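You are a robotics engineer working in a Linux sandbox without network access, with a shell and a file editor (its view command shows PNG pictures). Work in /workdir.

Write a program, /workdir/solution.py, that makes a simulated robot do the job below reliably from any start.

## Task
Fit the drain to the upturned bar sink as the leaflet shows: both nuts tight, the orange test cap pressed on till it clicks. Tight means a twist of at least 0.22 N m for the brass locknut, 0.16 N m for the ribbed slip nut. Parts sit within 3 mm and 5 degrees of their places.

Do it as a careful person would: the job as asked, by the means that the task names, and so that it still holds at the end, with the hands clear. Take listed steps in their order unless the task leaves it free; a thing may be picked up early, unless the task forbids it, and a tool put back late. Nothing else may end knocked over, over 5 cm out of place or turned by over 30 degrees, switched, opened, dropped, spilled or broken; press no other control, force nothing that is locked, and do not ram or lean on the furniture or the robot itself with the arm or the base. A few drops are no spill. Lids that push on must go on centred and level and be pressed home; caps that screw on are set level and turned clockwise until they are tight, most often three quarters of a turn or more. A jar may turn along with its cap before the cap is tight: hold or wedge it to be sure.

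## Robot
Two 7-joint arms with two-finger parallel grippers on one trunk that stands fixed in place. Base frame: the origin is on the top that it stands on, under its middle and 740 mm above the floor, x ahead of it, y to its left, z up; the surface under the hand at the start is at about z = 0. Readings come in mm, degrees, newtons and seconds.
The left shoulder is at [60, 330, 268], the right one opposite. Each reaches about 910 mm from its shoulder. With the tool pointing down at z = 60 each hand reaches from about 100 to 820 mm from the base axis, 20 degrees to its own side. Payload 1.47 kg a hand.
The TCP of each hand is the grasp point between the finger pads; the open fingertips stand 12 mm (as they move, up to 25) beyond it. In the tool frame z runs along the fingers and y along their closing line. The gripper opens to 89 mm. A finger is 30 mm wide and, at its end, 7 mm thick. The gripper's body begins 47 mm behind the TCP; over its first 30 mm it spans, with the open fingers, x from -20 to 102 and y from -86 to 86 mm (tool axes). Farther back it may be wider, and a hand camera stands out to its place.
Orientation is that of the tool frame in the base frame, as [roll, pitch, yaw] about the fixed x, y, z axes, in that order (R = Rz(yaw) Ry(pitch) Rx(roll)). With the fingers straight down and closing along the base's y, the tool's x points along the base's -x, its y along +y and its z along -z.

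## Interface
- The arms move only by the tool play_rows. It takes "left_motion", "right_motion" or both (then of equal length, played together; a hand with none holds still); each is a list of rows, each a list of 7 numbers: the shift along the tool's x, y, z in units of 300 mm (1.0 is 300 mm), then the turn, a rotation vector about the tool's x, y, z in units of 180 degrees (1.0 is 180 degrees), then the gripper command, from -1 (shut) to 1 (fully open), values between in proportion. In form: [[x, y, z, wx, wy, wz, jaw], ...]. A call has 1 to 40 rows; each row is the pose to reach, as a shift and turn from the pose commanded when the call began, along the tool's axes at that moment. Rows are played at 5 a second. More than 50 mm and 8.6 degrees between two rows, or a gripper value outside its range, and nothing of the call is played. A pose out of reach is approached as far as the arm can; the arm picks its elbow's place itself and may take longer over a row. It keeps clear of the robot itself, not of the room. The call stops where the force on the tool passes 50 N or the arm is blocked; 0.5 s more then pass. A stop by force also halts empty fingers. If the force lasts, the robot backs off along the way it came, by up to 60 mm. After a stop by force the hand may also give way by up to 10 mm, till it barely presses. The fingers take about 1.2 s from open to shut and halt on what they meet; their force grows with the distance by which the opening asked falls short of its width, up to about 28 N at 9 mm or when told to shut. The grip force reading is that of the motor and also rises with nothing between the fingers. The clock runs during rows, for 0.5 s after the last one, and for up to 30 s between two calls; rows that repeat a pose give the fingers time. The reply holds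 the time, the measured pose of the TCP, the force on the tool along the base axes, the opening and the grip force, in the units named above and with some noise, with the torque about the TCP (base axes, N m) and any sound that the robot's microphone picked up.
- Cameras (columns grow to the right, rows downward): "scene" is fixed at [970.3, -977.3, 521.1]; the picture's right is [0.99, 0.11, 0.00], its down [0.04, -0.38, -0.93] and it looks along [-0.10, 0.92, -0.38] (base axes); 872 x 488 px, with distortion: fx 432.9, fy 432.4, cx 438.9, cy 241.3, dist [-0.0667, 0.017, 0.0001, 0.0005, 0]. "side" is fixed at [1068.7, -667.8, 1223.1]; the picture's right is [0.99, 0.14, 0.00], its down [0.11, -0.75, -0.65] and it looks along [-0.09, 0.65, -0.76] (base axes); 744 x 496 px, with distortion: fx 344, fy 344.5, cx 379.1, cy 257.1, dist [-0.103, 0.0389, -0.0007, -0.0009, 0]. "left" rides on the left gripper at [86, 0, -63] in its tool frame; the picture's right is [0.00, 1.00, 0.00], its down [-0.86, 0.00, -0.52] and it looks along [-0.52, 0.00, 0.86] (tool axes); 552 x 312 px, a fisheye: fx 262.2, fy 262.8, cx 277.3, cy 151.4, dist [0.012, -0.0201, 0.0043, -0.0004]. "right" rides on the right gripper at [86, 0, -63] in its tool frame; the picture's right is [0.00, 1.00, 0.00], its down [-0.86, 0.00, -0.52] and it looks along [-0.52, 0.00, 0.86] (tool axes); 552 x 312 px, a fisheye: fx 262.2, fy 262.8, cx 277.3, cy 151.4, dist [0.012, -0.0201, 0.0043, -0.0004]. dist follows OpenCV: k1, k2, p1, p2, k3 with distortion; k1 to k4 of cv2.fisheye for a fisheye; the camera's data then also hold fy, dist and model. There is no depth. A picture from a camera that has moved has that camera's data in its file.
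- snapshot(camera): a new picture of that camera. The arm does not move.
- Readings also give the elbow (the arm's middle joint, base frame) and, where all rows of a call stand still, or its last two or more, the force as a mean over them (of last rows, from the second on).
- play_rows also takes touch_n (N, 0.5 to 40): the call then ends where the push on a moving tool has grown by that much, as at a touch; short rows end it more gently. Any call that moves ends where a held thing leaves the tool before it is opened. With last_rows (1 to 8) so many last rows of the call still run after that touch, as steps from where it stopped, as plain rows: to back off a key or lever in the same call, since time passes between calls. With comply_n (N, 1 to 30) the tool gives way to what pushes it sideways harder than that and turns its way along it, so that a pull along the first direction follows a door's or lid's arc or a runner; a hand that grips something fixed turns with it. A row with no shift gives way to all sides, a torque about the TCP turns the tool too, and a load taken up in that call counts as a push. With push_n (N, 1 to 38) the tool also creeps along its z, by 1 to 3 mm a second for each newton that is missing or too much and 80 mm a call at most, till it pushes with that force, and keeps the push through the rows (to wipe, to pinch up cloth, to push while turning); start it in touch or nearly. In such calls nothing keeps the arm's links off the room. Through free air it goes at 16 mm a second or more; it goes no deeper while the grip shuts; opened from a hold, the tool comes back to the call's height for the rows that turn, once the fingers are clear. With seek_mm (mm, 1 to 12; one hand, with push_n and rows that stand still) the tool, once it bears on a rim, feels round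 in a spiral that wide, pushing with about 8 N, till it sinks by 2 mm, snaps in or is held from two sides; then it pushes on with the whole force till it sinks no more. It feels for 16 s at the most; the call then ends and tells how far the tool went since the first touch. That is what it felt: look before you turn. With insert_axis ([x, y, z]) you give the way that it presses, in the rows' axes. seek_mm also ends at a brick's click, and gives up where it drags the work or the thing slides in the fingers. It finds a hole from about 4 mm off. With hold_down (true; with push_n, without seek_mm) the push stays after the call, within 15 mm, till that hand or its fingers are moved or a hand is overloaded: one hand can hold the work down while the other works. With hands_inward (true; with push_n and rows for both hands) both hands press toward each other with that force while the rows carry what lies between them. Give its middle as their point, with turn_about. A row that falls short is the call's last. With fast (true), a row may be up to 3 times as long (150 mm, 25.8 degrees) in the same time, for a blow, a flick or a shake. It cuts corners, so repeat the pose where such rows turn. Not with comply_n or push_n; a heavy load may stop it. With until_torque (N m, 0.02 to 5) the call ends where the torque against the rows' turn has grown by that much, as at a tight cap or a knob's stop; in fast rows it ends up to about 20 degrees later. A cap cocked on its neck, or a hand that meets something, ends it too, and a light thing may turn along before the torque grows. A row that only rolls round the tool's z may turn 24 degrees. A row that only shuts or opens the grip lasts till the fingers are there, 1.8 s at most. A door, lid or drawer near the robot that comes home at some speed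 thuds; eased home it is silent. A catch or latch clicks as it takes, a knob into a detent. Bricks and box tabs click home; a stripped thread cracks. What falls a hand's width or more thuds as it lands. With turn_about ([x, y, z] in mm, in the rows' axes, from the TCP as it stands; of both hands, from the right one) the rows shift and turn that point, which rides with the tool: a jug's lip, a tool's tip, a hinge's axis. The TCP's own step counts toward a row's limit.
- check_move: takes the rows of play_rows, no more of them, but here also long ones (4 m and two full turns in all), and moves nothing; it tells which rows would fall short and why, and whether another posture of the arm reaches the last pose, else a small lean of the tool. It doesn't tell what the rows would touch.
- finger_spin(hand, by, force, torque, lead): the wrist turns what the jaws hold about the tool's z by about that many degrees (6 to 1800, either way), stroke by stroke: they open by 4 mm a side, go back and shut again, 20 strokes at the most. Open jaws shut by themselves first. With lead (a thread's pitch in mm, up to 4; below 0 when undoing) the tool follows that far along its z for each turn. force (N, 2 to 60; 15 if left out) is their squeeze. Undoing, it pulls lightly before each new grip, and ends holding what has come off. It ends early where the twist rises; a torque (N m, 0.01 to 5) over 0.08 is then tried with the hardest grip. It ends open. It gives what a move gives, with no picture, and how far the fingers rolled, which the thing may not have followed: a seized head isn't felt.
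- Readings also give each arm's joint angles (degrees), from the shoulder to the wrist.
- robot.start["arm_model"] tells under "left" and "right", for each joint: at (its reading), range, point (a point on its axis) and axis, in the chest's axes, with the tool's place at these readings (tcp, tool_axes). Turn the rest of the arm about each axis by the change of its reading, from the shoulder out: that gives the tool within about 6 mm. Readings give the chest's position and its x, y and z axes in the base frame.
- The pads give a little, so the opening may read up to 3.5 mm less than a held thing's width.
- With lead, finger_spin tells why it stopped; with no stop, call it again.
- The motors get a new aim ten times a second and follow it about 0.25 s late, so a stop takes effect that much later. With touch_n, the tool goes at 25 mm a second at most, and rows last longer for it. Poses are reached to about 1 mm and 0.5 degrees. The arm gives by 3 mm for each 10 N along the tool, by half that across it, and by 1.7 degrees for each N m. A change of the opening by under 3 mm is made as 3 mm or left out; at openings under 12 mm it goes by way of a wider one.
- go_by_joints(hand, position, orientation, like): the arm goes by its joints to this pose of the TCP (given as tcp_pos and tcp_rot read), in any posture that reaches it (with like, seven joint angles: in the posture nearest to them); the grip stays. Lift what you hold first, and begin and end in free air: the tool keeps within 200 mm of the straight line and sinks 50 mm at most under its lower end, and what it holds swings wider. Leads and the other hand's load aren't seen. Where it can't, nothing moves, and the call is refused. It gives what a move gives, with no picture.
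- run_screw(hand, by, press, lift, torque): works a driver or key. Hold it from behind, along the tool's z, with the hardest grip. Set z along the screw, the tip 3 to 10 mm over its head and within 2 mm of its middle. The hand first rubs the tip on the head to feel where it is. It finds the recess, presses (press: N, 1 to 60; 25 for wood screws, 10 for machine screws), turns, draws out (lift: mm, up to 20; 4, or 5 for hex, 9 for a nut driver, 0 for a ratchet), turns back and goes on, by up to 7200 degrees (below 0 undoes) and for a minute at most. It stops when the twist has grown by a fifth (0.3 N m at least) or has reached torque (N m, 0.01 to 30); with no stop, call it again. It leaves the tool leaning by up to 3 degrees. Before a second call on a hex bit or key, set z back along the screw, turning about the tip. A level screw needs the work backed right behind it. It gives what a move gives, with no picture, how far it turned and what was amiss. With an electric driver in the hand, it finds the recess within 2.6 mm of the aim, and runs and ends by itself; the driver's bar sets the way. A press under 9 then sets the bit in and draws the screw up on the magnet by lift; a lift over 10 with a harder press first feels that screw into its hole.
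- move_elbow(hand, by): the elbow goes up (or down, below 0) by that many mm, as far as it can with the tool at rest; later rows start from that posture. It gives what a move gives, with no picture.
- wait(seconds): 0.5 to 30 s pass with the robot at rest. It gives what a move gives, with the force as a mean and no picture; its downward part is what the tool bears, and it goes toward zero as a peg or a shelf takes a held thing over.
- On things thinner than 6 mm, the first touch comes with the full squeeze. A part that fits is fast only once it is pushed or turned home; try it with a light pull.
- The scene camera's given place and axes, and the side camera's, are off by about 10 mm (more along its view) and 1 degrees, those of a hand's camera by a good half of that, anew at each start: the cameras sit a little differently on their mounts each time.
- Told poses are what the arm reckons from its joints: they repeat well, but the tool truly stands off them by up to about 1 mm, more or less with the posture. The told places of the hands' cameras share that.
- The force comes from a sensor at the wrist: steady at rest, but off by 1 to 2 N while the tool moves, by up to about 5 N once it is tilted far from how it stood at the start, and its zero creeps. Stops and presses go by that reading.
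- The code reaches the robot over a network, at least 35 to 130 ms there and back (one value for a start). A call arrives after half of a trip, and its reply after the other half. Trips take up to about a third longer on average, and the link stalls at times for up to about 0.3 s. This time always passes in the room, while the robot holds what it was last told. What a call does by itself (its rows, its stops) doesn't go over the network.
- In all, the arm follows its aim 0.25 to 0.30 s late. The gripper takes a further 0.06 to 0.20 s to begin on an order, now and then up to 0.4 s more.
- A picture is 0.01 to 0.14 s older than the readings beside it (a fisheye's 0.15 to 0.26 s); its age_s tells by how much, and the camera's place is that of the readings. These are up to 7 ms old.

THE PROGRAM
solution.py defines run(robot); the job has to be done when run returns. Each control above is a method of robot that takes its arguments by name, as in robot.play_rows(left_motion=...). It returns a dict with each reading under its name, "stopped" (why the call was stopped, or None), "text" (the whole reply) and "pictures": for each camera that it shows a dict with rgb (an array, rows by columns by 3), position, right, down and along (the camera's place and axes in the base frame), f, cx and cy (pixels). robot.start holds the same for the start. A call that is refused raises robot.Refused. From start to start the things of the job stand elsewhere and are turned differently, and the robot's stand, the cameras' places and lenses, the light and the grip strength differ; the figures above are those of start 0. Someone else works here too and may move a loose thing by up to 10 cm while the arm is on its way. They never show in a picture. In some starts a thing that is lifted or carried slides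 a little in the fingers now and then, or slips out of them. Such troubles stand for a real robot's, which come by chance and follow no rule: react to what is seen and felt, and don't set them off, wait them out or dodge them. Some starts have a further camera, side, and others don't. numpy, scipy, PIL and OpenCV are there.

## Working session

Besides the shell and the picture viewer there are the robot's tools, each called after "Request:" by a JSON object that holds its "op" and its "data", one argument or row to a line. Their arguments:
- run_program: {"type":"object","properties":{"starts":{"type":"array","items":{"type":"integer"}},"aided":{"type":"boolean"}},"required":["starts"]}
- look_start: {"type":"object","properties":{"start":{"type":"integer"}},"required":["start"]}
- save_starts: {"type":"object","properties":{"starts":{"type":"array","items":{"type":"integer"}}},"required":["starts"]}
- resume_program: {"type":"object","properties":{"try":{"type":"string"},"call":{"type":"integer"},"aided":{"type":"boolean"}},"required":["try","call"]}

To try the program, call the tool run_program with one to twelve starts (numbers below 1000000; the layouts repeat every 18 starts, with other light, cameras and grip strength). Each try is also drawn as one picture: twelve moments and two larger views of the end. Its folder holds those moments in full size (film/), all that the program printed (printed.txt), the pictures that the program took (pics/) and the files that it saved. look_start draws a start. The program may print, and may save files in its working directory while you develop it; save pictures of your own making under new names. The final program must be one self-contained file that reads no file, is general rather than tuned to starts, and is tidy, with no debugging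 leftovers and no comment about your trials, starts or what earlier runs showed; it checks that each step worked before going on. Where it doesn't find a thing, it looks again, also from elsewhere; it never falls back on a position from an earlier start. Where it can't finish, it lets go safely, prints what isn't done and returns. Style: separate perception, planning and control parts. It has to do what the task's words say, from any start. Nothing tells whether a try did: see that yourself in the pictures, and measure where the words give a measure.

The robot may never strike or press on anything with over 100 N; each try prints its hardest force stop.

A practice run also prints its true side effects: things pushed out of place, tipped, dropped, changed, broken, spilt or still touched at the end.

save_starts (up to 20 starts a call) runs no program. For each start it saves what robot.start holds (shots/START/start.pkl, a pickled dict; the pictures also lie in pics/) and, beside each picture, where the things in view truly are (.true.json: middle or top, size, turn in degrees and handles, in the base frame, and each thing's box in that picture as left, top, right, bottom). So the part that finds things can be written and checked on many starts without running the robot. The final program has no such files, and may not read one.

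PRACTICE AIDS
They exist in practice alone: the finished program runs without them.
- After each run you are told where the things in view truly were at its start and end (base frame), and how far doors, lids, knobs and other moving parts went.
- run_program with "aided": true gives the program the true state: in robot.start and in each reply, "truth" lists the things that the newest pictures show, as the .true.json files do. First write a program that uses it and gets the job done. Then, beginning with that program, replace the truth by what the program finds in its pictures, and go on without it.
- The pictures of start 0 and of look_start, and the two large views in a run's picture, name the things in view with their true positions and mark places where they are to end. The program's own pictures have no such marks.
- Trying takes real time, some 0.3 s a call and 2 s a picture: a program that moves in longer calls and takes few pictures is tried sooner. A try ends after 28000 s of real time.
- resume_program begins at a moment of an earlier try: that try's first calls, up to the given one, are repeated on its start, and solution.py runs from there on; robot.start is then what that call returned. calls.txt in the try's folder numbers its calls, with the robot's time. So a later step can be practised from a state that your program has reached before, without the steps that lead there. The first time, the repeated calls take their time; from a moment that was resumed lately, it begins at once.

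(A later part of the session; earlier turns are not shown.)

Request:
{"op": "run_program", "data": {
  "starts": [196,200,108,109,110,111,112,113,114,116,118,125],
  "aided": true
}}

```text
start 196: the program ran to its end; ended at 1117 s after 724 calls; force stops 0; side effects: none; picture: runs/086_start196/film.png
truly, at the start (base frame, mm): upturned bar sink middle [490.0, 89.0, 70.0], turned 9.0 degrees; rubber gasket middle [615.0, -184.0, 23.0], turned 91.0 degrees; friction ring middle [537.0, -256.0, 22.0], turned 91.0 degrees; tailpiece washer middle [523.0, 548.0, 6.0], turned -24.0 degrees; flanged tailpiece middle [531.0, 281.0, 38.0], turned -12.0 degrees; brass locknut middle [456.0, -188.0, 27.0], turned 91.0 degrees; ribbed slip nut middle [629.0, 502.0, 9.0], turned 59.0 degrees; test cap middle [368.0, 297.0, 10.0], turned 109.0 degrees; leaflet middle [200.0, -9.0, 133.0], turned 96.0 degrees
truly, at the end (base frame, mm): upturned bar sink middle [485.0, 85.0, 70.0], turned 6.0 degrees; rubber gasket middle [484.0, 85.0, 102.0], turned 180.0 degrees; friction ring middle [485.0, 85.0, 105.0], turned -2.0 degrees; tailpiece washer middle [486.0, 85.0, 141.0], turned 36.0 degrees; flanged tailpiece middle [486.0, 85.0, 180.0], turned -87.0 degrees; brass locknut middle [485.0, 85.0, 111.0], turned 14.0 degrees; ribbed slip nut middle [485.0, 85.0, 140.0], turned 164.0 degrees; test cap middle [486.0, 85.0, 212.0], turned 35.0 degrees; pipe board middle [490.0, 410.0, 15.0], turned 90.0 degrees
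#163 Setback: the rubber gasket is hung up.
#186 Setback: the rubber gasket is hung up.
#207 Setback: the rubber gasket is hung up.
done 7/7, 60 pictures, cpu 85s, wall 1513s

start 200: the program ran to its end; ended at 957 s after 594 calls; force stops 0; side effects: none; picture: runs/086_start200/film.png
truly, at the start (base frame, mm): upturned bar sink middle [493.0, 123.0, 70.0], turned -21.0 degrees; rubber gasket middle [604.0, -173.0, 23.0], turned 96.0 degrees; friction ring middle [532.0, -251.0, 22.0], turned 96.0 degrees; tailpiece washer middle [373.0, 339.0, 6.0], turned 138.0 degrees; flanged tailpiece middle [350.0, 439.0, 38.0], turned -62.0 degrees; brass locknut middle [445.0, -190.0, 27.0], turned 96.0 degrees; ribbed slip nut middle [554.0, 548.0, 9.0], turned 114.0 degrees; test cap middle [634.0, 412.0, 10.0], turned 178.0 degrees; leaflet middle [197.0, 28.0, 133.0], turned 90.0 degrees; pipe board middle [490.0, 410.0, 15.0], turned 90.0 degrees; ring board middle [528.0, -216.0, 11.0], turned 96.0 degrees
truly, at the end (base frame, mm): upturned bar sink middle [494.0, 122.0, 70.0], turned -24.0 degrees; rubber gasket middle [494.0, 123.0, 102.0], turned -7.0 degrees; friction ring middle [493.0, 121.0, 105.0], turned 176.0 degrees; tailpiece washer middle [494.0, 122.0, 141.0], turned 122.0 degrees; flanged tailpiece middle [494.0, 122.0, 180.0], turned -93.0 degrees; brass locknut middle [494.0, 122.0, 111.0], turned -161.0 degrees; ribbed slip nut middle [494.0, 122.0, 140.0], turned 143.0 degrees; test cap middle [494.0, 122.0, 212.0], turned -120.0 degrees; pipe board middle [490.0, 410.0, 15.0], turned 90.0 degrees
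done 7/7, 52 pictures, cpu 76s, wall 1403s

start 108: the program ran to its end; ended at 1190 s after 817 calls; force stops 1, the hardest at 50 N; side effects: none; picture: runs/086_start108/film.png
truly, at the start (base frame, mm): upturned bar sink middle [492.0, 37.0, 70.0], turned -74.0 degrees; rubber gasket middle [609.0, -223.0, 23.0], turned 101.0 degrees; friction ring middle [544.0, -308.0, 22.0], turned 101.0 degrees; tailpiece washer middle [474.0, 485.0, 6.0], turned 35.0 degrees; flanged tailpiece middle [472.0, 310.0, 47.0], turned 163.0 degrees; brass locknut middle [452.0, -255.0, 27.0], turned 101.0 degrees; ribbed slip nut middle [633.0, 443.0, 9.0], turned -54.0 degrees; test cap middle [346.0, 393.0, 10.0], turned -162.0 degrees; leaflet middle [199.0, -36.0, 133.0], turned 90.0 degrees; pipe board middle [490.0, 360.0, 15.0], turned 90.0 degrees
truly, at the end (base frame, mm): upturned bar sink middle [491.0, 37.0, 70.0], turned -75.0 degrees; rubber gasket middle [491.0, 36.0, 102.0], turned 177.0 degrees; friction ring middle [491.0, 36.0, 105.0], turned -19.0 degrees; tailpiece washer middle [474.0, 485.0, 6.0], turned 35.0 degrees; flanged tailpiece middle [472.0, 310.0, 47.0], turned 163.0 degrees; brass locknut middle [491.0, 37.0, 111.0], turned -165.0 degrees; ribbed slip nut middle [633.0, 443.0, 9.0], turned -54.0 degrees; test cap middle [346.0, 393.0, 10.0], turned -162.0 degrees; pipe board middle [490.0, 360.0, 15.0], turned 90.0 degrees; ring board middle [511.0, -285.0, 11.0], turned 85.0 degrees
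on ring p19 k5 z145 -> [ 557 -223   10] t0 wall152 OK tilt 0/1 2
on ring p36 k16 z210 -> [477 -75 185] t1 wall-12 OK tilt 180/0 0
#357 Setback: the right arm was stopped: stopped (right hand): the held thing left the tool; the commanded pose is now the measured one.
#358 Setback: the friction ring is not in the hand.
#390 Setback: the fingers did not close on the friction ring.
#435 Setback: the fingers did not close on the friction ring.
#467 Setback: a finger met something beside the friction ring.
#500 Setback: the right arm was stopped: stopped in row 3 (right hand): the held thing left the tool; the commanded pose is now the measured one.
#563 Setback: the fingers did not close on the friction ring.
inverted
#693 Setback: the locknut did not take the thread.
done 3/7, 85 pictures, cpu 147s, wall 1450s

start 109: the program ran to its end; ended at 881 s after 599 calls; force stops 0; side effects: none; picture: runs/086_start109/film.png
truly, at the start (base frame, mm): upturned bar sink middle [479.0, 4.0, 70.0], turned -168.0 degrees; rubber gasket middle [583.0, -278.0, 23.0], turned 88.0 degrees; friction ring middle [500.0, -344.0, 22.0], turned 88.0 degrees; tailpiece washer middle [584.0, 227.0, 8.0], turned -32.0 degrees; flanged tailpiece middle [318.0, 363.0, 17.0], turned 88.0 degrees; brass locknut middle [423.0, -271.0, 27.0], turned 88.0 degrees; ribbed slip nut middle [610.0, 446.0, 9.0], turned 179.0 degrees; test cap middle [543.0, 315.0, 19.0], turned 102.0 degrees; leaflet middle [190.0, 51.0, 133.0], turned 88.0 degrees; ring board middle [501.0, -309.0, 11.0], turned 88.0 degrees; pipe board middle [467.0, 308.0, 15.0], turned 96.0 degrees
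truly, at the end (base frame, mm): upturned bar sink middle [478.0, 5.0, 70.0], turned -170.0 degrees; rubber gasket middle [479.0, 6.0, 102.0], turned -2.0 degrees; friction ring middle [479.0, 6.0, 105.0], turned -139.0 degrees; tailpiece washer middle [584.0, 227.0, 8.0], turned -32.0 degrees; flanged tailpiece middle [318.0, 363.0, 17.0], turned 88.0 degrees; brass locknut middle [478.0, 5.0, 111.0], turned 151.0 degrees; ribbed slip nut middle [610.0, 446.0, 9.0], turned 179.0 degrees; test cap middle [543.0, 315.0, 19.0], turned 102.0 degrees; ring board middle [501.0, -309.0, 11.0], turned 88.0 degrees; pipe board middle [467.0, 308.0, 15.0], turned 96.0 degrees
truly, parts that move: teal box left front ear turns from 90 (shut) to 0 (open) degrees: 0 at the start, 0 to 0 on the way, 0 at the end; teal box left inner wall turns from 90 (shut) to 0 (open) degrees: 0 at the start, 0 to 0 on the way, 0 at the end; teal box left outer wall turns from 90 (shut) to 0 (open) degrees: 0 at the start, 0 to 0 on the way, 0 at the end; teal box front wall turns from 90 (shut) to 0 (open) degrees: 0 at the start, 0 to 0 on the way, 0 at the end; teal box right front ear turns from 90 (shut) to 0 (open) degrees: 0 at the start, 0 to 0 on the way, 0 at the end
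#156 Setback: the rubber gasket is hung up.
on ring p23 k15 z207 -> [ 537 -153    1] t180 wall51 OK tilt 180/0 0
on ring p38 k13 z192 -> [ 517 -147    2] t178 wall41 OK tilt 178/2 0
inverted
#489 Setback: the locknut did not take the thread.
done 3/7, 60 pictures, cpu 101s, wall 1125s

start 110: the program ran to its end; ended at 959 s after 624 calls; force stops 0; side effects: none; picture: runs/086_start110/film.png
truly, at the start (base frame, mm): upturned bar sink middle [493.0, 123.0, 70.0], turned -21.0 degrees; rubber gasket middle [604.0, -173.0, 23.0], turned 96.0 degrees; friction ring middle [532.0, -251.0, 22.0], turned 96.0 degrees; tailpiece washer middle [373.0, 339.0, 6.0], turned 138.0 degrees; flanged tailpiece middle [350.0, 439.0, 38.0], turned -62.0 degrees; brass locknut middle [445.0, -190.0, 27.0], turned 96.0 degrees; ribbed slip nut middle [554.0, 548.0, 9.0], turned 114.0 degrees; test cap middle [634.0, 412.0, 10.0], turned 178.0 degrees; leaflet middle [197.0, 28.0, 133.0], turned 90.0 degrees; ring board middle [528.0, -216.0, 11.0], turned 96.0 degrees
truly, at the end (base frame, mm): upturned bar sink middle [493.0, 121.0, 70.0], turned -25.0 degrees; rubber gasket middle [492.0, 120.0, 102.0], turned 175.0 degrees; friction ring middle [493.0, 121.0, 105.0], turned 175.0 degrees; flanged tailpiece middle [493.0, 121.0, 180.0], turned -92.0 degrees; brass locknut middle [493.0, 121.0, 111.0], turned -178.0 degrees; ribbed slip nut middle [493.0, 121.0, 140.0], turned 146.0 degrees; test cap middle [493.0, 121.0, 212.0], turned 28.0 degrees; pipe board middle [490.0, 412.0, 15.0], turned 89.0 degrees
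done 7/7, 54 pictures, cpu 80s, wall 1361s

start 111: the program ran to its end; ended at 905 s after 607 calls; force stops 0; side effects: none; picture: runs/086_start111/film.png
truly, at the start (base frame, mm): upturned bar sink middle [497.0, 12.0, 70.0], turned 99.0 degrees; rubber gasket middle [543.0, -245.0, 23.0], turned 107.0 degrees; friction ring middle [488.0, -335.0, 22.0], turned 107.0 degrees; tailpiece washer middle [400.0, 307.0, 6.0], turned -47.0 degrees; flanged tailpiece middle [510.0, 258.0, 17.0], turned 162.0 degrees; brass locknut middle [390.0, -292.0, 27.0], turned 107.0 degrees; ribbed slip nut middle [367.0, 418.0, 9.0], turned -86.0 degrees; test cap middle [618.0, 353.0, 16.0], turned 163.0 degrees; leaflet middle [179.0, -22.0, 133.0], turned 95.0 degrees; ring board middle [477.0, -302.0, 11.0], turned 107.0 degrees; pipe board middle [517.0, 399.0, 15.0], turned 80.0 degrees
truly, at the end (base frame, mm): upturned bar sink middle [497.0, 13.0, 70.0], turned 98.0 degrees; rubber gasket middle [496.0, 12.0, 102.0], turned 11.0 degrees; friction ring middle [497.0, 12.0, 105.0], turned -143.0 degrees; tailpiece washer middle [400.0, 307.0, 6.0], turned -47.0 degrees; flanged tailpiece middle [510.0, 258.0, 17.0], turned 162.0 degrees; brass locknut middle [497.0, 13.0, 111.0], turned 18.0 degrees; ribbed slip nut middle [367.0, 418.0, 9.0], turned -86.0 degrees; test cap middle [618.0, 353.0, 16.0], turned 163.0 degrees; pipe board middle [517.0, 399.0, 15.0], turned 80.0 degrees; ring board middle [498.0, -291.0, 11.0], turned 106.0 degrees
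on ring p19 k16 z208 -> [539 -68 101] t0 wall-28 OK tilt 0/0 0
on ring p29 k6 z271 -> [ 612 -174    1] t180 wall88 OK tilt 180/1 1
#320 Setback: the fingers did not close on the friction ring.
#347 Setback: the fingers did not close on the friction ring.
#364 Setback: the fingers did not close on the friction ring.
inverted
#512 Setback: the locknut did not take the thread.
done 3/7, 66 pictures, cpu 115s, wall 1133s

start 112: the program ran to its end; ended at 751 s after 505 calls; force stops 0; side effects: none; picture: runs/086_start112/film.png
truly, at the start (base frame, mm): upturned bar sink middle [420.0, 36.0, 70.0], turned 51.0 degrees; rubber gasket middle [280.0, -229.0, 23.0], turned 45.0 degrees; friction ring middle [174.0, -221.0, 22.0], turned 45.0 degrees; tailpiece washer middle [680.0, 70.0, 6.0], turned -172.0 degrees; flanged tailpiece middle [476.0, 290.0, 17.0], turned -126.0 degrees; brass locknut middle [168.0, -115.0, 27.0], turned 45.0 degrees; ribbed slip nut middle [718.0, 267.0, 15.0], turned -118.0 degrees; test cap middle [588.0, 177.0, 19.0], turned 101.0 degrees; leaflet middle [281.0, 324.0, 133.0], turned 46.0 degrees; pipe board middle [618.0, 230.0, 15.0], turned 47.0 degrees; ring board middle [199.0, -196.0, 11.0], turned 45.0 degrees
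truly, at the end (base frame, mm): upturned bar sink middle [421.0, 33.0, 70.0], turned 47.0 degrees; rubber gasket middle [421.0, 35.0, 102.0], turned 178.0 degrees; friction ring middle [420.0, 34.0, 105.0], turned -167.0 degrees; tailpiece washer middle [680.0, 70.0, 6.0], turned -172.0 degrees; flanged tailpiece middle [476.0, 290.0, 17.0], turned -126.0 degrees; brass locknut middle [421.0, 33.0, 111.0], turned 85.0 degrees; ribbed slip nut middle [718.0, 267.0, 15.0], turned -118.0 degrees; test cap middle [588.0, 177.0, 19.0], turned 101.0 degrees; pipe board middle [618.0, 230.0, 15.0], turned 47.0 degrees; leaflet middle [281.0, 324.0, 133.0], turned 46.0 degrees
on ring p19 k20 z216 -> [388  43 124] t50 wall-87 OK tilt 51/50 0
on ring p29 k18 z208 -> [252  -1   3] t3 wall23 OK tilt 3/5 0
inverted
#359 Setback: the locknut did not take the thread.
done 3/7, 51 pictures, cpu 98s, wall 1052s

start 113: the program ran to its end; ended at 841 s after 561 calls; force stops 0; side effects: none; picture: runs/086_start113/film.png
truly, at the start (base frame, mm): upturned bar sink middle [512.0, 29.0, 70.0], turned 161.0 degrees; rubber gasket middle [559.0, -259.0, 23.0], turned 82.0 degrees; friction ring middle [470.0, -317.0, 22.0], turned 82.0 degrees; tailpiece washer middle [386.0, 319.0, 11.0], turned 130.0 degrees; flanged tailpiece middle [549.0, 218.0, 17.0], turned -5.0 degrees; brass locknut middle [401.0, -237.0, 27.0], turned 82.0 degrees; ribbed slip nut middle [635.0, 463.0, 9.0], turned 164.0 degrees; test cap middle [467.0, 263.0, 16.0], turned -70.0 degrees; leaflet middle [192.0, 26.0, 133.0], turned 89.0 degrees; pipe board middle [490.0, 360.0, 15.0], turned 90.0 degrees; ring board middle [475.0, -283.0, 11.0], turned 82.0 degrees
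truly, at the end (base frame, mm): upturned bar sink middle [509.0, 28.0, 70.0], turned 160.0 degrees; rubber gasket middle [510.0, 27.0, 102.0], turned 3.0 degrees; friction ring middle [509.0, 27.0, 105.0], turned 82.0 degrees; tailpiece washer middle [386.0, 319.0, 11.0], turned 130.0 degrees; flanged tailpiece middle [549.0, 218.0, 17.0], turned -5.0 degrees; brass locknut middle [509.0, 28.0, 111.0], turned -179.0 degrees; ribbed slip nut middle [635.0, 463.0, 9.0], turned 164.0 degrees; test cap middle [467.0, 263.0, 16.0], turned -70.0 degrees; pipe board middle [490.0, 360.0, 15.0], turned 90.0 degrees; ring board middle [475.0, -283.0, 11.0], turned 82.0 degrees
on ring p19 k16 z209 -> [537 -71 195] t1 wall-29 OK tilt 180/0 0
on ring p27 k6 z132 -> [ 501 -170    1] t180 wall76 OK tilt 180/0 3
inverted
#464 Setback: the locknut did not take the thread.
done 3/7, 58 pictures, cpu 106s, wall 1082s

start 114: the program ran to its end; ended at 1106 s after 763 calls; force stops 1, the hardest at 50 N; side effects: none; picture: runs/086_start114/film.png
truly, at the start (base frame, mm): upturned bar sink middle [479.0, 42.0, 70.0], turned 86.0 degrees; rubber gasket middle [589.0, -205.0, 23.0], turned 98.0 degrees; friction ring middle [519.0, -285.0, 22.0], turned 98.0 degrees; tailpiece washer middle [503.0, 228.0, 6.0], turned 54.0 degrees; flanged tailpiece middle [557.0, 467.0, 38.0], turned 13.0 degrees; brass locknut middle [431.0, -227.0, 27.0], turned 98.0 degrees; ribbed slip nut middle [350.0, 413.0, 9.0], turned 178.0 degrees; test cap middle [528.0, 395.0, 19.0], turned 75.0 degrees; leaflet middle [187.0, -16.0, 133.0], turned 91.0 degrees; ring board middle [515.0, -251.0, 11.0], turned 98.0 degrees; pipe board middle [490.0, 360.0, 15.0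], turned 90.0 degrees
truly, at the end (base frame, mm): upturned bar sink middle [480.0, 42.0, 70.0], turned 86.0 degrees; rubber gasket middle [479.0, 43.0, 102.0], turned -5.0 degrees; friction ring middle [481.0, 42.0, 105.0], turned 150.0 degrees; tailpiece washer middle [503.0, 228.0, 6.0], turned 54.0 degrees; flanged tailpiece middle [557.0, 467.0, 38.0], turned 13.0 degrees; brass locknut middle [480.0, 42.0, 111.0], turned -163.0 degrees; ribbed slip nut middle [350.0, 413.0, 9.0], turned 178.0 degrees; test cap middle [528.0, 395.0, 19.0], turned 75.0 degrees; pipe board middle [490.0, 360.0, 15.0], turned 90.0 degrees; ring board middle [571.0, -259.0, 11.0], turned 90.0 degrees
on ring p19 k7 z161 -> [ 545 -152    8] t13 wall73 OK tilt 13/13 1
rehearsal broke the fingers did not close on the friction ring
#408 Setback: the fingers did not close on the friction ring.
#439 Setback: the fingers did not close on the friction ring.
#475 Setback: the fingers did not close on the friction ring.
#553 Setback: the locknut is no longer where it was.
inverted
#653 Setback: the locknut did not take the thread.
done 3/7, 80 pictures, cpu 129s, wall 1320s

start 116: the program ran to its end; ended at 1073 s after 733 calls; force stops 0; side effects: none; picture: runs/086_start116/film.png
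truly, at the start (base frame, mm): upturned bar sink middle [498.0, 78.0, 70.0], turned -107.0 degrees; rubber gasket middle [569.0, -175.0, 23.0], turned 87.0 degrees; friction ring middle [485.0, -240.0, 22.0], turned 87.0 degrees; tailpiece washer middle [496.0, 395.0, 15.0], turned -85.0 degrees; flanged tailpiece middle [350.0, 403.0, 17.0], turned 85.0 degrees; brass locknut middle [410.0, -166.0, 27.0], turned 87.0 degrees; ribbed slip nut middle [349.0, 296.0, 9.0], turned -27.0 degrees; test cap middle [632.0, 343.0, 10.0], turned -113.0 degrees; leaflet middle [215.0, -10.0, 133.0], turned 90.0 degrees; ring board middle [487.0, -205.0, 11.0], turned 87.0 degrees; pipe board middle [490.0, 360.0, 15.0], turned 90.0 degrees
truly, at the end (base frame, mm): upturned bar sink middle [498.0, 79.0, 70.0], turned -108.0 degrees; rubber gasket middle [498.0, 80.0, 102.0], turned 179.0 degrees; friction ring middle [498.0, 79.0, 105.0], turned 84.0 degrees; tailpiece washer middle [496.0, 395.0, 15.0], turned -85.0 degrees; flanged tailpiece middle [350.0, 403.0, 17.0], turned 85.0 degrees; brass locknut middle [498.0, 79.0, 111.0], turned 179.0 degrees; ribbed slip nut middle [349.0, 296.0, 9.0], turned -27.0 degrees; test cap middle [632.0, 343.0, 10.0], turned -113.0 degrees; pipe board middle [490.0, 360.0, 15.0], turned 90.0 degrees
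on ring p21 k8 z177 -> [580 -71   3] t177 wall6 OK tilt 178/3 0
on ring p38 k15 z201 -> [642 -44   1] t0 wall60 OK tilt 0/0 0
#356 Setback: the right arm was stopped: stopped in row 3 (right hand): the held thing left the tool; the commanded pose is now the measured one.
#359 Setback: the friction ring is not in the hand.
#394 Setback: the fingers did not close on the friction ring.
#441 Setback: a finger met something beside the friction ring.
#476 Setback: the right arm was stopped: stopped (right hand): the held thing left the tool; the commanded pose is now the measured one.
#477 Setback: the friction ring is not in the hand.
#549 Setback: the locknut is no longer where it was.
inverted
#633 Setback: the locknut did not take the thread.
done 3/7, 81 pictures, cpu 130s, wall 1259s

start 118: the program ran to its end; ended at 1351 s after 918 calls; force stops 0; side effects: none; picture: runs/086_start118/film.png
truly, at the start (base frame, mm): upturned bar sink middle [476.0, 30.0, 70.0], turned 104.0 degrees; rubber gasket middle [590.0, -233.0, 23.0], turned 103.0 degrees; friction ring middle [528.0, -319.0, 22.0], turned 103.0 degrees; tailpiece washer middle [376.0, 274.0, 6.0], turned 117.0 degrees; flanged tailpiece middle [419.0, 507.0, 18.0], turned 3.0 degrees; brass locknut middle [434.0, -269.0, 27.0], turned 103.0 degrees; ribbed slip nut middle [623.0, 234.0, 9.0], turned 1.0 degrees; test cap middle [554.0, 492.0, 10.0], turned -22.0 degrees; pipe board middle [490.0, 360.0, 15.0], turned 90.0 degrees; leaflet middle [170.0, -30.0, 133.0], turned 87.0 degrees
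truly, at the end (base frame, mm): upturned bar sink middle [475.0, 30.0, 70.0], turned 103.0 degrees; rubber gasket middle [476.0, 30.0, 102.0], turned 180.0 degrees; friction ring middle [475.0, 31.0, 105.0], turned -74.0 degrees; tailpiece washer middle [376.0, 274.0, 6.0], turned 117.0 degrees; flanged tailpiece middle [419.0, 507.0, 18.0], turned 3.0 degrees; brass locknut middle [475.0, 30.0, 111.0], turned -133.0 degrees; ribbed slip nut middle [623.0, 234.0, 9.0], turned 1.0 degrees; test cap middle [554.0, 492.0, 10.0], turned -22.0 degrees; pipe board middle [490.0, 360.0, 15.0], turned 90.0 degrees; ring board middle [552.0, -279.0, 11.0], turned 100.0 degrees
on ring p19 k14 z204 -> [ 543 -132    1] t180 wall58 OK tilt 180/0 0
rehearsal broke the friction ring is no longer where it was
#367 Setback: the friction ring is no longer where it was.
#388 Setback: the friction ring is no longer where it was.
#420 Setback: a finger met something beside the friction ring.
#461 Setback: a finger met something beside the friction ring.
#492 Setback: the fingers did not close on the friction ring.
#524 Setback: the fingers did not close on the friction ring.
#568 Setback: the fingers did not close on the friction ring.
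#601 Setback: the fingers did not close on the friction ring.
#644 Setback: the fingers did not close on the friction ring.
inverted
#820 Setback: the locknut did not take the thread.
done 3/7, 103 pictures, cpu 156s, wall 1550s

start 125: the program ran to its end; ended at 953 s after 617 calls; force stops 0; side effects: none; picture: runs/086_start125/film.png
truly, at the start (base frame, mm): upturned bar sink middle [438.0, 35.0, 70.0], turned 48.0 degrees; rubber gasket middle [331.0, -248.0, 23.0], turned 31.0 degrees; friction ring middle [230.0, -216.0, 22.0], turned 31.0 degrees; tailpiece washer middle [674.0, 416.0, 11.0], turned -107.0 degrees; flanged tailpiece middle [702.0, 100.0, 38.0], turned 13.0 degrees; brass locknut middle [248.0, -111.0, 27.0], turned 31.0 degrees; ribbed slip nut middle [588.0, 155.0, 9.0], turned 46.0 degrees; test cap middle [714.0, 367.0, 19.0], turned -145.0 degrees; leaflet middle [277.0, 303.0, 133.0], turned 49.0 degrees
truly, at the end (base frame, mm): upturned bar sink middle [438.0, 39.0, 70.0], turned 44.0 degrees; rubber gasket middle [438.0, 40.0, 102.0], turned 163.0 degrees; friction ring middle [438.0, 38.0, 105.0], turned -120.0 degrees; tailpiece washer middle [674.0, 416.0, 11.0], turned -107.0 degrees; flanged tailpiece middle [702.0, 100.0, 38.0], turned 13.0 degrees; brass locknut middle [438.0, 39.0, 111.0], turned 56.0 degrees; ribbed slip nut middle [588.0, 155.0, 9.0], turned 46.0 degrees; test cap middle [714.0, 367.0, 19.0], turned -145.0 degrees; leaflet middle [277.0, 303.0, 133.0], turned 49.0 degrees; pipe board middle [690.0, 288.0, 15.0], turned 46.0 degrees
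truly, parts that move: teal box left front ear turns from 90 (shut) to 0 (open) degrees: 0 at the start, 0 to 0 on the way, 0 at the end; teal box front wall turns from 90 (shut) to 0 (open) degrees: 0 at the start, 0 to 0 on the way, 0 at the end; teal box right front ear turns from 90 (shut) to 0 (open) degrees: 0 at the start, 0 to 0 on the way, 0 at the end
on ring p19 k16 z210 -> [416 -34 101] t0 wall-48 OK tilt 0/0 0
on ring p29 k8 z148 -> [315 -97   7] t168 wall67 OK tilt 168/12 1
inverted
#415 Setback: the locknut did not take the thread.
#420 Setback: the right arm was stopped: stopped (left hand): the held thing left the tool; the commanded pose is now the measured one.
#420 Setback: the locknut is not in the hand.
#471 Setback: the left arm was stopped: stopped in row 4 (left hand): the held thing left the tool; the commanded pose is now the measured one.
#474 Setback: the locknut is not in the hand.
done 3/7, 64 pictures, cpu 124s, wall 1213s
```

```bash
cd /workdir; for s in 111 114; do echo == $s; awk '/DROPPED/{d=1} d' runs/086_start$s/log.txt | grep -E "look_closer|sight_again|feel|>>|stopped|DROPPED|sight_held|text" | awk '/Fitted: friction/{exit} {print}' | cut -c1-190 | sed 's/friction ring/FR/g' | tail -42; done
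```

```text
== 111
#262 p32 358s    text play_rows ['stopped in row 1 (right hand): the held thing left the tool; the commanded pose is now the measured one']
#264 p32 362s >> Setback: the fingers did not close on the FR.
#272 p33 370s sight_again FR [ 627.8 -179.8    1. ] t0.0 y0 s=1.84| err [ 0.8  1.2 -0. ] t180 y-161.0 
#272 p33 370s look_closer [ 627.8 -179.8    1. ] t0.0 y0 
#278 p34 377s sight_again FR [ 627.8 -179.5    1. ] t0.0 y0 s=1.74| err [ 0.8  1.5 -0. ] t180 y-161.0 
#278 p34 377s look_closer [ 627.8 -179.7    1. ] t0.0 y0 
#283 p34 385s feel False right [ 627.9 -180.4   25.7] F[0.2 0.6 0.8] w75.2 short 0.5 
#285 p34 388s feel True right [ 628.3 -180.4   25.2] F[0.1 0.3 1.5] w66.0 short 3.8 
#290 p35 393s sight_held FR from [-13.6  -0.   20.1] ax33.6 to [-14.1   0.2  21.9] t144.5 y109 s=1.78 ax33.1 | err [-0.4  0.5  0.3] t180 
#293 p35 399s feel True right [ 583.8 -180.8   35.4] F[0.5 0.7 1.5] w59.1 short 12.4 
#298 p36 405s sight_again FR [ 582.3 -180.8    5.2] t8.4 y-1 s=1.74| err [ 0.3  0.2 -0.8] t170 y-161.0 
#298 p36 405s look_closer [ 582.4 -180.9    6.2] t10.2 y-1 
#309 p37 422s sight_again FR [ 581.7 -180.1    5.8] t9.6 y-0 s=1.72| err [-0.3  0.9 -0.2] t170 y-161.0 
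#309 p37 422s look_closer [ 581.7 -180.1    6.1] t10.0 y0 
#312 p38 426s sight_again FR [ 581.6 -180.     6.4] t10.6 y0 s=1.68| err [-0.4  1.   0.4] t170 y-161.0 
#312 p38 426s look_closer [ 581.7 -180.1    6.4] t10.6 y0 
#317 p38 434s feel False right [ 583.5 -177.5   25.6] F[-0.2  0.4  1. ] w75.7 short 0.6 
#318 p38 437s    stopped play_rows stopped in row 1 (right hand): the held thing left the tool; the commanded pose is now the measured one
#318 p38 437s    text play_rows ['stopped in row 1 (right hand): the held thing left the tool; the commanded pose is now the measured one']
#320 p38 440s >> Setback: the fingers did not close on the FR.
#333 p40 457s sight_again FR [ 598.9 -185.4    6.7] t11.1 y-1 s=1.77| err [-0.1  1.6  0.7] t170 y-147.0 
#333 p40 457s look_closer [ 598.9 -185.4    6.7] t11.1 y-0 
#339 p41 464s sight_again FR [ 599.  -185.2    6.3] t10.3 y0 s=1.68| err [0.  1.8 0.3] t170 y-147.0 
#339 p41 464s look_closer [ 598.9 -185.3    6.3] t10.2 y0 
#344 p41 472s feel False right [ 602.5 -183.9   26.9] F[0.4 0.2 0.9] w75.2 short 1.2 
#347 p41 478s >> Setback: the fingers did not close on the FR.
#355 p43 487s sight_again FR [ 604.9 -181.9    6.4] t10.3 y1 s=1.73| err [-0.1  1.1  0.4] t170 y-149.0 
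#355 p43 487s look_closer [ 604.8 -181.9    6.2] t10.1 y1 
#358 p44 490s sight_again FR [ 604.6 -181.6    6.3] t10.3 y2 s=1.72| err [-0.4  1.4  0.3] t170 y-149.0 
#358 p44 490s look_closer [ 604.7 -181.7    6.3] t10.2 y2 
#361 p44 497s feel False right [ 607.4 -179.7   27.9] F[0.5 0.7 0.8] w74.8 short 0.7 
#362 p44 499s    stopped play_rows stopped in row 1 (right hand): the held thing left the tool; the commanded pose is now the measured one
#362 p44 499s    text play_rows ['stopped in row 1 (right hand): the held thing left the tool; the commanded pose is now the measured one']
#364 p44 503s >> Setback: the fingers did not close on the FR.
#398 p49 546s sight_again FR [ 604.3 -181.7    7. ] t11.6 y-1 s=1.73| err [0.3 0.3 0. ] t169 y-150.0 
#398 p49 546s look_closer [ 604.3 -181.6    7. ] t11.5 y-1 
#404 p50 553s sight_again FR [ 604.2 -181.6    6.4] t10.7 y-0 s=1.71| err [ 0.2  0.4 -0.6] t169 y-150.0 
#404 p50 553s look_closer [ 604.3 -181.6    6.8] t11.3 y-2 
#409 p50 562s feel False right [ 607.5 -181.5   29.1] F[0.3 0.3 0.8] w74.8 short 0.2 
#414 p51 568s sight_held FR from [-6.5 -0.  21.6] ax22.9 to [-6.6 -0.1 22.7] t155.5 y83 s=1.76 ax23.7 | err [-0.1 -0.3  1.2] t169 
#419 p52 573s sight_held FR from [-6.6 -0.1 22.7] ax23.7 to [-6.7 -0.  22.8] t155.7 y83 s=1.76 ax23.4 | err [0.6 0.1 1. ] t179 
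#426 p52 586s feel False right [496.7   9.1 134.8] F[0.1 0.5 0.8] w59.1 short 0.1 
== 114
#331 p39 450s sight_again FR [ 564.3 -172.    10. ] t0.0 y0 s=1.81| err [-0.7  0.  -0. ] t0 y163.0 
#331 p39 450s look_closer [ 564.3 -172.    10. ] t0.0 y0 
#335 p40 454s sight_again FR [ 564.8 -171.6   10. ] t0.0 y0 s=1.76| err [-0.2  0.4 -0. ] t0 y163.0 
#335 p40 454s look_closer [ 564.6 -171.8   10. ] t0.0 y-0 
#338 p40 461s feel False right [ 564.1 -172.3   34.9] F[ 0.2 -0.2 -0.1] w74.9 short 1.2 
#340 p40 464s feel True right [ 563.6 -172.6   34.1] F[0.2 0.1 0.3] w65.6 short 3.7 
#341 p40 466s    stopped play_rows stopped in row 1 (right hand): the held thing left the tool; the commanded pose is now the measured one
#341 p40 466s    text play_rows ['stopped in row 1 (right hand): the held thing left the tool; the commanded pose is now the measured one']
#343 p40 469s >> Setback: the fingers did not close on the FR.
#371 p44 508s sight_again FR [ 599.3 -159.4    8.6] t14.4 y1 s=1.67| err [ 0.3 -0.4  0.6] t14 y168.0 
#371 p44 508s look_closer [ 599.3 -159.4    8.3] t14.3 y1 
#377 p45 514s sight_again FR [ 599.6 -159.5    8.4] t14.4 y0 s=1.78| err [ 0.6 -0.5  0.4] t14 y168.0 
#377 p45 514s look_closer [ 599.5 -159.5    8.4] t14.4 y1 
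#380 p45 521s feel True right [ 599.7 -162.2   28.8] F[-0.1 -0.3  1.1] w74.9 short 4.6 
#382 p45 523s    stopped play_rows stopped in row 1 (right hand): the force on the tool passed its limit at 50 N (the readings are from after the stop); the commanded pose is now the measure
#382 p45 523s    text play_rows ['stopped in row 1 (right hand): the force on the tool passed its limit at 50 N (the readings are from after the stop); the commanded pose is now the me']
#394 p46 538s sight_again FR [ 604.4 -146.5    6.4] t10.3 y0 s=1.62| err [ 0.4 -0.5  0.4] t10 y162.0 
#394 p46 538s look_closer [ 604.3 -146.5    6.2] t10.1 y0 
#400 p47 545s sight_again FR [ 604.3 -145.6    6.3] t10.3 y0 s=1.71| err [0.3 0.4 0.3] t10 y162.0 
#400 p47 545s look_closer [ 604.4 -145.8    6.5] t10.8 y0 
#405 p47 554s feel False right [ 604.4 -142.4   28.5] F[0.  0.2 0.1] w75.2 short 1.2 
#408 p47 559s >> Setback: the fingers did not close on the FR.
#426 p49 582s sight_again FR [ 596.1 -159.2    7.6] t12.8 y1 s=1.69| err [ 0.1 -0.2 -0.4] t13 y165.0 
#426 p49 582s look_closer [ 596.1 -159.2    7.8] t13.1 y1 
#431 p50 588s sight_again FR [ 596.4 -159.5    8. ] t13.6 y-0 s=1.70| err [ 0.4 -0.5 -0. ] t13 y165.0 
#431 p50 588s look_closer [ 596.3 -159.4    8. ] t13.5 y-0 
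#436 p50 596s feel False right [ 596.  -155.    27.7] F[0.3 0.1 0.2] w74.9 short 0.5 
#439 p50 602s >> Setback: the fingers did not close on the FR.
#461 p52 628s sight_again FR [ 589.9 -152.4    6.7] t11.1 y-0 s=1.64| err [ 0.9 -0.4 -0.3] t11 y157.0 
#461 p52 628s look_closer [ 589.9 -152.4    6.7] t11.1 y-0 
#467 p53 634s sight_again FR [ 589.7 -152.     6.8] t11.2 y0 s=1.69| err [ 0.7 -0.  -0.2] t11 y157.0 
#467 p53 634s look_closer [ 589.7 -152.2    6.7] t11.2 y0 
#472 p53 643s feel False right [ 589.7 -147.2   28.5] F[0.3 0.2 0.2] w75.2 short 0.8 
#475 p53 648s >> Setback: the fingers did not close on the FR.
#510 p58 692s sight_again FR [ 590.4 -150.8    6.2] t10.0 y0 s=1.66| err [ 0.4 -0.8  0.2] t10 y154.0 
#510 p58 692s look_closer [ 590.4 -150.8    6.1] t9.9 y0 
#516 p59 699s sight_again FR [ 590.7 -151.1    6.2] t10.1 y-0 s=1.76| err [ 0.7 -1.1  0.2] t10 y154.0 
#516 p59 699s look_closer [ 590.7 -151.     6.1] t10.0 y-0 
#519 p59 706s feel False right [ 590.9 -151.4   21.2] F[ 0.1 -0.1  0.4] w75.5 short 1.0 
#524 p60 713s sight_held FR from [ 0.2 -0.  15.1] ax-11.9 to [ 0.1 -1.3 15.6] t168.0 y-90 s=1.76 ax-11.9 | err [ 0.5 -1.2  0.1] t10 
#532 p61 722s sight_held FR from [ 0.1 -1.3 15.6] ax-11.9 to [ 0.  -0.8 15.7] t167.9 y-90 s=1.75 ax-11.9 | err [ 0.3 -0.6 -0.6] t0 
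#539 p61 735s feel False right [478.3  38.8 126.6] F[ 0.3 -0.4  0.3] w59.5 short 0.4 
```

```bash
cd /workdir && for s in 118 116 108; do echo == $s; awk '/DROPPED/{d=1} d' runs/086_start$s/log.txt | grep -E "sight_again|feel|>>|stopped|DROPPED|sight_held" | grep -v "  text\|left the tool" | awk '/Fitted: friction/{exit} {print}' | sed -E 's/friction ring/FR/g; s/ p[0-9]+ [0-9]+s//; s/F\[[^]]*\]//; s/ y-?[0-9.]+//g; s/Setback: //; s/sight_//' | awk '{ if ($2=="again") {last=$0} else { if (last!="") print last; last=""; print } }' | cut -c1-130 | tail -40; done
```

```text
== 118
#289 >> the fingers did not close on the FR.
#299 again FR [ 538.8 -184.2    7.6] t12.8 s=1.68| err [-1.2 -0.2 -0.4] t167 
#302 feel False right [ 537.9 -179.1   28.4]  w74.9 short 0.2 
#305 >> the fingers did not close on the FR.
#318 again FR [ 541.2 -182.     7.5] t12.8 s=1.68| err [-0.8  1.   0.5] t168 
#323 feel False right [ 537.4 -181.2   27.6]  w75.5 short 0.6 
#326 >> the fingers did not close on the FR.
#367 again FR [ 564.8 -199.7   20. ] t19.5 s=0.96| err [-2.2  0.3  6. ] t154 
#367 >> the FR is no longer where it was.
#388 again FR [ 564.9 -200.3   20.4] t20.6 s=0.96| err [-2.1 -0.3  6.4] t154 
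#388 >> the FR is no longer where it was.
#413 again FR [ 565.9 -199.2   13.6] t26.0 s=1.76| err [-1.1  0.8 -0.4] t154 
#418 feel True right [ 566.7 -198.7   37.2]  w75.5 short 9.8 
#420 >> a finger met something beside the FR.
#454 again FR [ 566.1 -199.    14. ] t26.0 s=1.76| err [-0.9  1.  -0. ] t154 
#459 feel True right [ 560.9 -199.    36.3]  w74.9 short 6.7 
#461 >> a finger met something beside the FR.
#484 again FR [ 566.3 -198.9   13.8] t25.6 s=1.68| err [-0.7  0.1 -0.2] t154 
#489 feel False right [ 570.2 -192.9   36. ]  w74.2 short 0.6 
#492 >> the fingers did not close on the FR.
#516 again FR [ 576.5 -195.9   12.7] t23.3 s=1.71| err [-0.5  0.1 -0.3] t156 
#521 feel False right [ 579.5 -190.7   33.7]  w74.9 short 1.0 
#524 >> the fingers did not close on the FR.
#563 again FR [ 582.5 -191.3   12.9] t23.7 s=1.66| err [-0.5  0.7 -0.1] t156 
#565 feel False right [ 577.  -188.5   33.6]  w75.5 short 0.2 
#568 >> the fingers did not close on the FR.
#592 again FR [ 579.  -185.9   12.8] t23.5 s=1.68| err [-1.   0.1 -0.2] t157 
#597 feel True right [ 577.  -178.7   27.9]  w74.9 short 3.0 
#601 >> the fingers did not close on the FR.
#636 again FR [ 552.4 -183.7    8.5] t14.8 s=1.75| err [-0.6  0.3  0.5] t166 
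#641 feel False right [ 551.4 -177.5   29.2]  w75.2 short 0.3 
#644 >> the fingers did not close on the FR.
#691 again FR [ 525.2 -155.3    1. ] t0.0 s=1.71| err [-22.8  31.7  -8. ] t165 
#696 feel False right [ 523.9 -156.    25.2]  w75.2 short 0.3 
#698 feel True right [ 524.2 -156.1   25. ]  w66.6 short 3.8 
#703 held FR from [-13.4  -0.   20. ] ax33.6 to [-14.2  -0.4  21.5] t144.1 s=1.76 ax33.4 | err [-0.1 -0.3 -0.5] t180 
#708 held FR from [-14.2  -0.4  21.5] ax33.4 to [-14.3  -0.2  21.7] t143.5 s=1.78 ax33.9 | err [ 0.3 -0.6  0.5] t180 
#713 feel False right [474.4  28.6 137. ]  w59.2 short 0.2 
#735 feel False right [475.7  29.7 139.8]  w43.5 short 0.4 
#738 feel False right [476.   29.4 129. ]  w49.9 short 1.7 
== 116
#204 feel True right [581.4 -75.2  24.6]  w66.3 short 3.0 
#209 held FR from [-9.8 -0.  20.2] ax33.5 to [-10.6  -0.1  21.5] t143.1 s=1.72 ax34.2 | err [0.3 0.4 0.7] t178 
#212 feel True right [ 581.9 -164.8   45.2]  w59.1 short 24.7 
#230 again FR [ 580.4 -161.    19.7] t19.1 s=1.72| err [-0.6  1.  -0.3] t161 
#235 feel False right [ 584.4 -164.    40.9]  w75.3 short 0.6 
#238 >> the fingers did not close on the FR.
#245 again FR [ 584.6 -155.9   19.8] t19.3 s=0.39| err [-42.4  22.1  12.8] t168 
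#245 >> the FR is no longer where it was.
#255 again FR [ 627.  -177.2    7.2] t12.0 s=1.71| err [0.  0.8 0.2] t168 
#257 feel False right [ 631.2 -178.2   28.2]  w75.6 short 0.4 
#260 >> the fingers did not close on the FR.
#293 again FR [ 628.9 -175.8    5.7] t9.2 s=1.70| err [-0.1  0.2 -0.3] t171 
#295 feel False right [ 631.3 -177.5   25.4]  w75.3 short 1.0 
#300 held FR from [ 0.6 -0.  20. ] ax0.1 to [ 0.7 -1.  20.9] t179.9 s=1.75 ax0.1 | err [ 0.6 -0.6  0.6] t171 
#309 DROPPED FR [597.4 -23.1 200.7] [642 -44   1] t0 wall60
#309 >> the FR is not in the hand.
#326 again FR [641.7 -43.2   1. ] t0.0 s=1.64| err [-0.3  0.8 -0. ] t0 
#331 feel False right [641.6 -44.1  25. ]  w75.3 short 0.6 
#333 feel True right [641.8 -44.2  24.7]  w66.3 short 3.3 
#338 held FR from [-13.1  -0.   19.8] ax33.3 to [-13.8  -0.1  21.6] t144.5 s=1.76 ax33.1 | err [0.7 0.5 0.9] t0 
#341 feel True right [ 597.6 -134.4   37.3]  w59.1 short 14.8 
#349 again FR [ 597.9 -135.     7.5] t12.4 s=1.69| err [-0.1  1.   0.5] t12 
#354 feel False right [ 600.8 -136.3   28.5]  w74.7 short 0.4 
#359 >> the FR is not in the hand.
#386 again FR [ 591.7 -132.2    7.9] t13.4 s=1.70| err [-1.3  0.8 -0.1] t13 
#391 feel False right [ 593.4 -128.9   24.7]  w74.7 short 0.1 
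#394 >> the fingers did not close on the FR.
#436 again FR [ 568.5 -124.7    7.7] t13.1 s=1.69| err [-0.5  0.3 -0.3] t13 
#439 feel True right [ 573.2 -123.9   32. ]  w74.7 short 4.5 
#441 >> a finger met something beside the FR.
#464 again FR [ 568.2 -125.     7.8] t13.3 s=1.69| err [-0.8 -0.  -0.2] t13 
#469 feel True right [ 567.7 -124.    24.2]  w74.7 short 1.3 
#475 held FR from [ 0.3 -0.  16.5] ax-11.9 to [ 0.1  1.4 20.7] t167.6 s=1.65 ax-12.2 | err [0.5 0.9 0.4] t13 
#477 >> the FR is not in the hand.
#515 again FR [ 629.8 -119.3    1. ] t0.0 s=1.62| err [-0.2  0.7 -0. ] t0 
#519 feel False right [ 629.5 -120.7   25.6]  w75.3 short 0.3 
#521 feel True right [ 629.7 -120.9   24.9]  w66.3 short 3.4 
#526 held FR from [-12.7  -0.   20.3] ax33.3 to [-13.3  -0.7  22.1] t144.3 s=1.73 ax33.3 | err [ 0.3 -0.3  0. ] t0 
#532 held FR from [-13.3  -0.7  22.1] ax33.3 to [-13.4   0.2  22.8] t143.7 s=1.74 ax33.8 | err [0.  0.7 1. ] t0 
#538 feel False right [499.6  77.1 136.8]  w58.8 short 0.7 
== 108
#266 feel False right [ 548.8 -218.3   34.8]  w74.9 short 0.4 
#268 feel True right [ 548.2 -218.1   35.1]  w66.1 short 4.1 
#271 >> the fingers did not close on the FR.
#286 again FR [ 536.2 -243.5   10. ] t0.0 s=1.69| err [ 0.2 -0.5 -0. ] t0 
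#288 feel False right [ 534.9 -244.7   34.8]  w75.2 short 0.6 
#290 feel True right [ 535.5 -244.8   33.5]  w66.5 short 2.9 
#295 held FR from [-12.7  -0.   19.8] ax33.3 to [-13.1   0.6  21.4] t144.6 s=1.73 ax33.1 | err [ 0.1  0.6 -0.1] t0 
#304 DROPPED FR [475.2 -76.8 210.3] [477 -75 185] t1 wall-12
#304 >> the FR is not in the hand.
#320 again FR [ 498.3 -149.7    1. ] t0.0 s=1.68| err [  21.3  -74.7 -184. ] t1 
#325 feel False right [ 498.5 -151.3   25.6]  w75.2 short 0.8 
#327 feel True right [ 499.  -151.6   24.6]  w66.5 short 2.4 
#332 held FR from [-12.9  -0.   19.8] ax33.8 to [-13.3   0.3  21.3] t143.9 s=1.69 ax33.5 | err [ 0.1  0.4 -0.2] t180 
#335 feel True right [ 497.7 -151.6   26.3]  w58.8 short 4.3 
#346 again FR [ 498.6 -150.2    1. ] t0.0 s=1.64| err [-0.4 -0.2 -0. ] t180 
#349 feel False right [ 498.9 -151.1   25.1]  w75.6 short 0.5 
#351 feel True right [ 499.1 -151.3   24.8]  w65.5 short 3.2 
#356 held FR from [-13.2  -0.   19.8] ax33.5 to [-14.    0.3  22.6] t140.6 s=1.72 ax36.2 | err [-0.6  0.2  0.9] t180 
#358 >> the FR is not in the hand.
#384 again FR [ 484.9 -172.8    7. ] t11.6 s=1.66| err [-0.1 -0.8  0. ] t168 
#386 feel True right [ 485.5 -173.    25.2]  w75.2 short 3.3 
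#390 >> the fingers did not close on the FR.
#429 again FR [ 466.7 -173.     6.6] t10.8 s=1.66| err [ 0.7 -1.  -0.4] t169 
#431 feel True right [ 467.2 -173.5   25.3]  w75.2 short 3.1 
#435 >> the fingers did not close on the FR.
#460 again FR [ 455.8 -170.7    6.6] t10.8 s=1.62| err [ 0.8 -0.7  0.6] t170 
#465 feel True right [ 461.9 -168.6   44.1]  w75.6 short 17.3 
#467 >> a finger met something beside the FR.
#493 again FR [ 455.  -170.3    6.3] t10.3 s=1.54| err [ 0.  -0.3  0.3] t170 
#498 feel False right [ 453.2 -170.1   24.2]  w75.6 short 0.9 
#508 feel True right [ 457.  -173.3   27. ]  w0.0 short 12.4 
#555 again FR [ 471.2 -188.3    8.2] t14.0 s=1.68| err [ 0.2 -0.3  0.2] t166 
#560 feel False right [ 467.5 -191.    26.8]  w75.2 short 0.7 
#561    stopped play_rows stopped in row 1 (right hand): the force on the tool passed its limit at 50 N (the readings are from aft
#563 >> the fingers did not close on the FR.
#578 again FR [ 475.9 -185.2    7.8] t13.2 s=1.64| err [ 0.9 -0.2 -0.2] t167 
#583 feel False right [ 473.9 -183.8   26.3]  w75.2 short 0.3 
#588 held FR from [-0.5 -0.  18.8] ax12.1 to [-0.4  0.6 19.6] t167.3 s=1.64 ax12.5 | err [-0.4  0.4  0.7] t167 
#594 held FR from [-0.4  0.6 19.6] ax12.5 to [-0.3  0.7 19.2] t167.6 s=1.57 ax12.2 | err [-0.   0.3 -0.4] t179 
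#598 feel False right [490.3  33.4 129.7]  w59.1 short 0.3 
```

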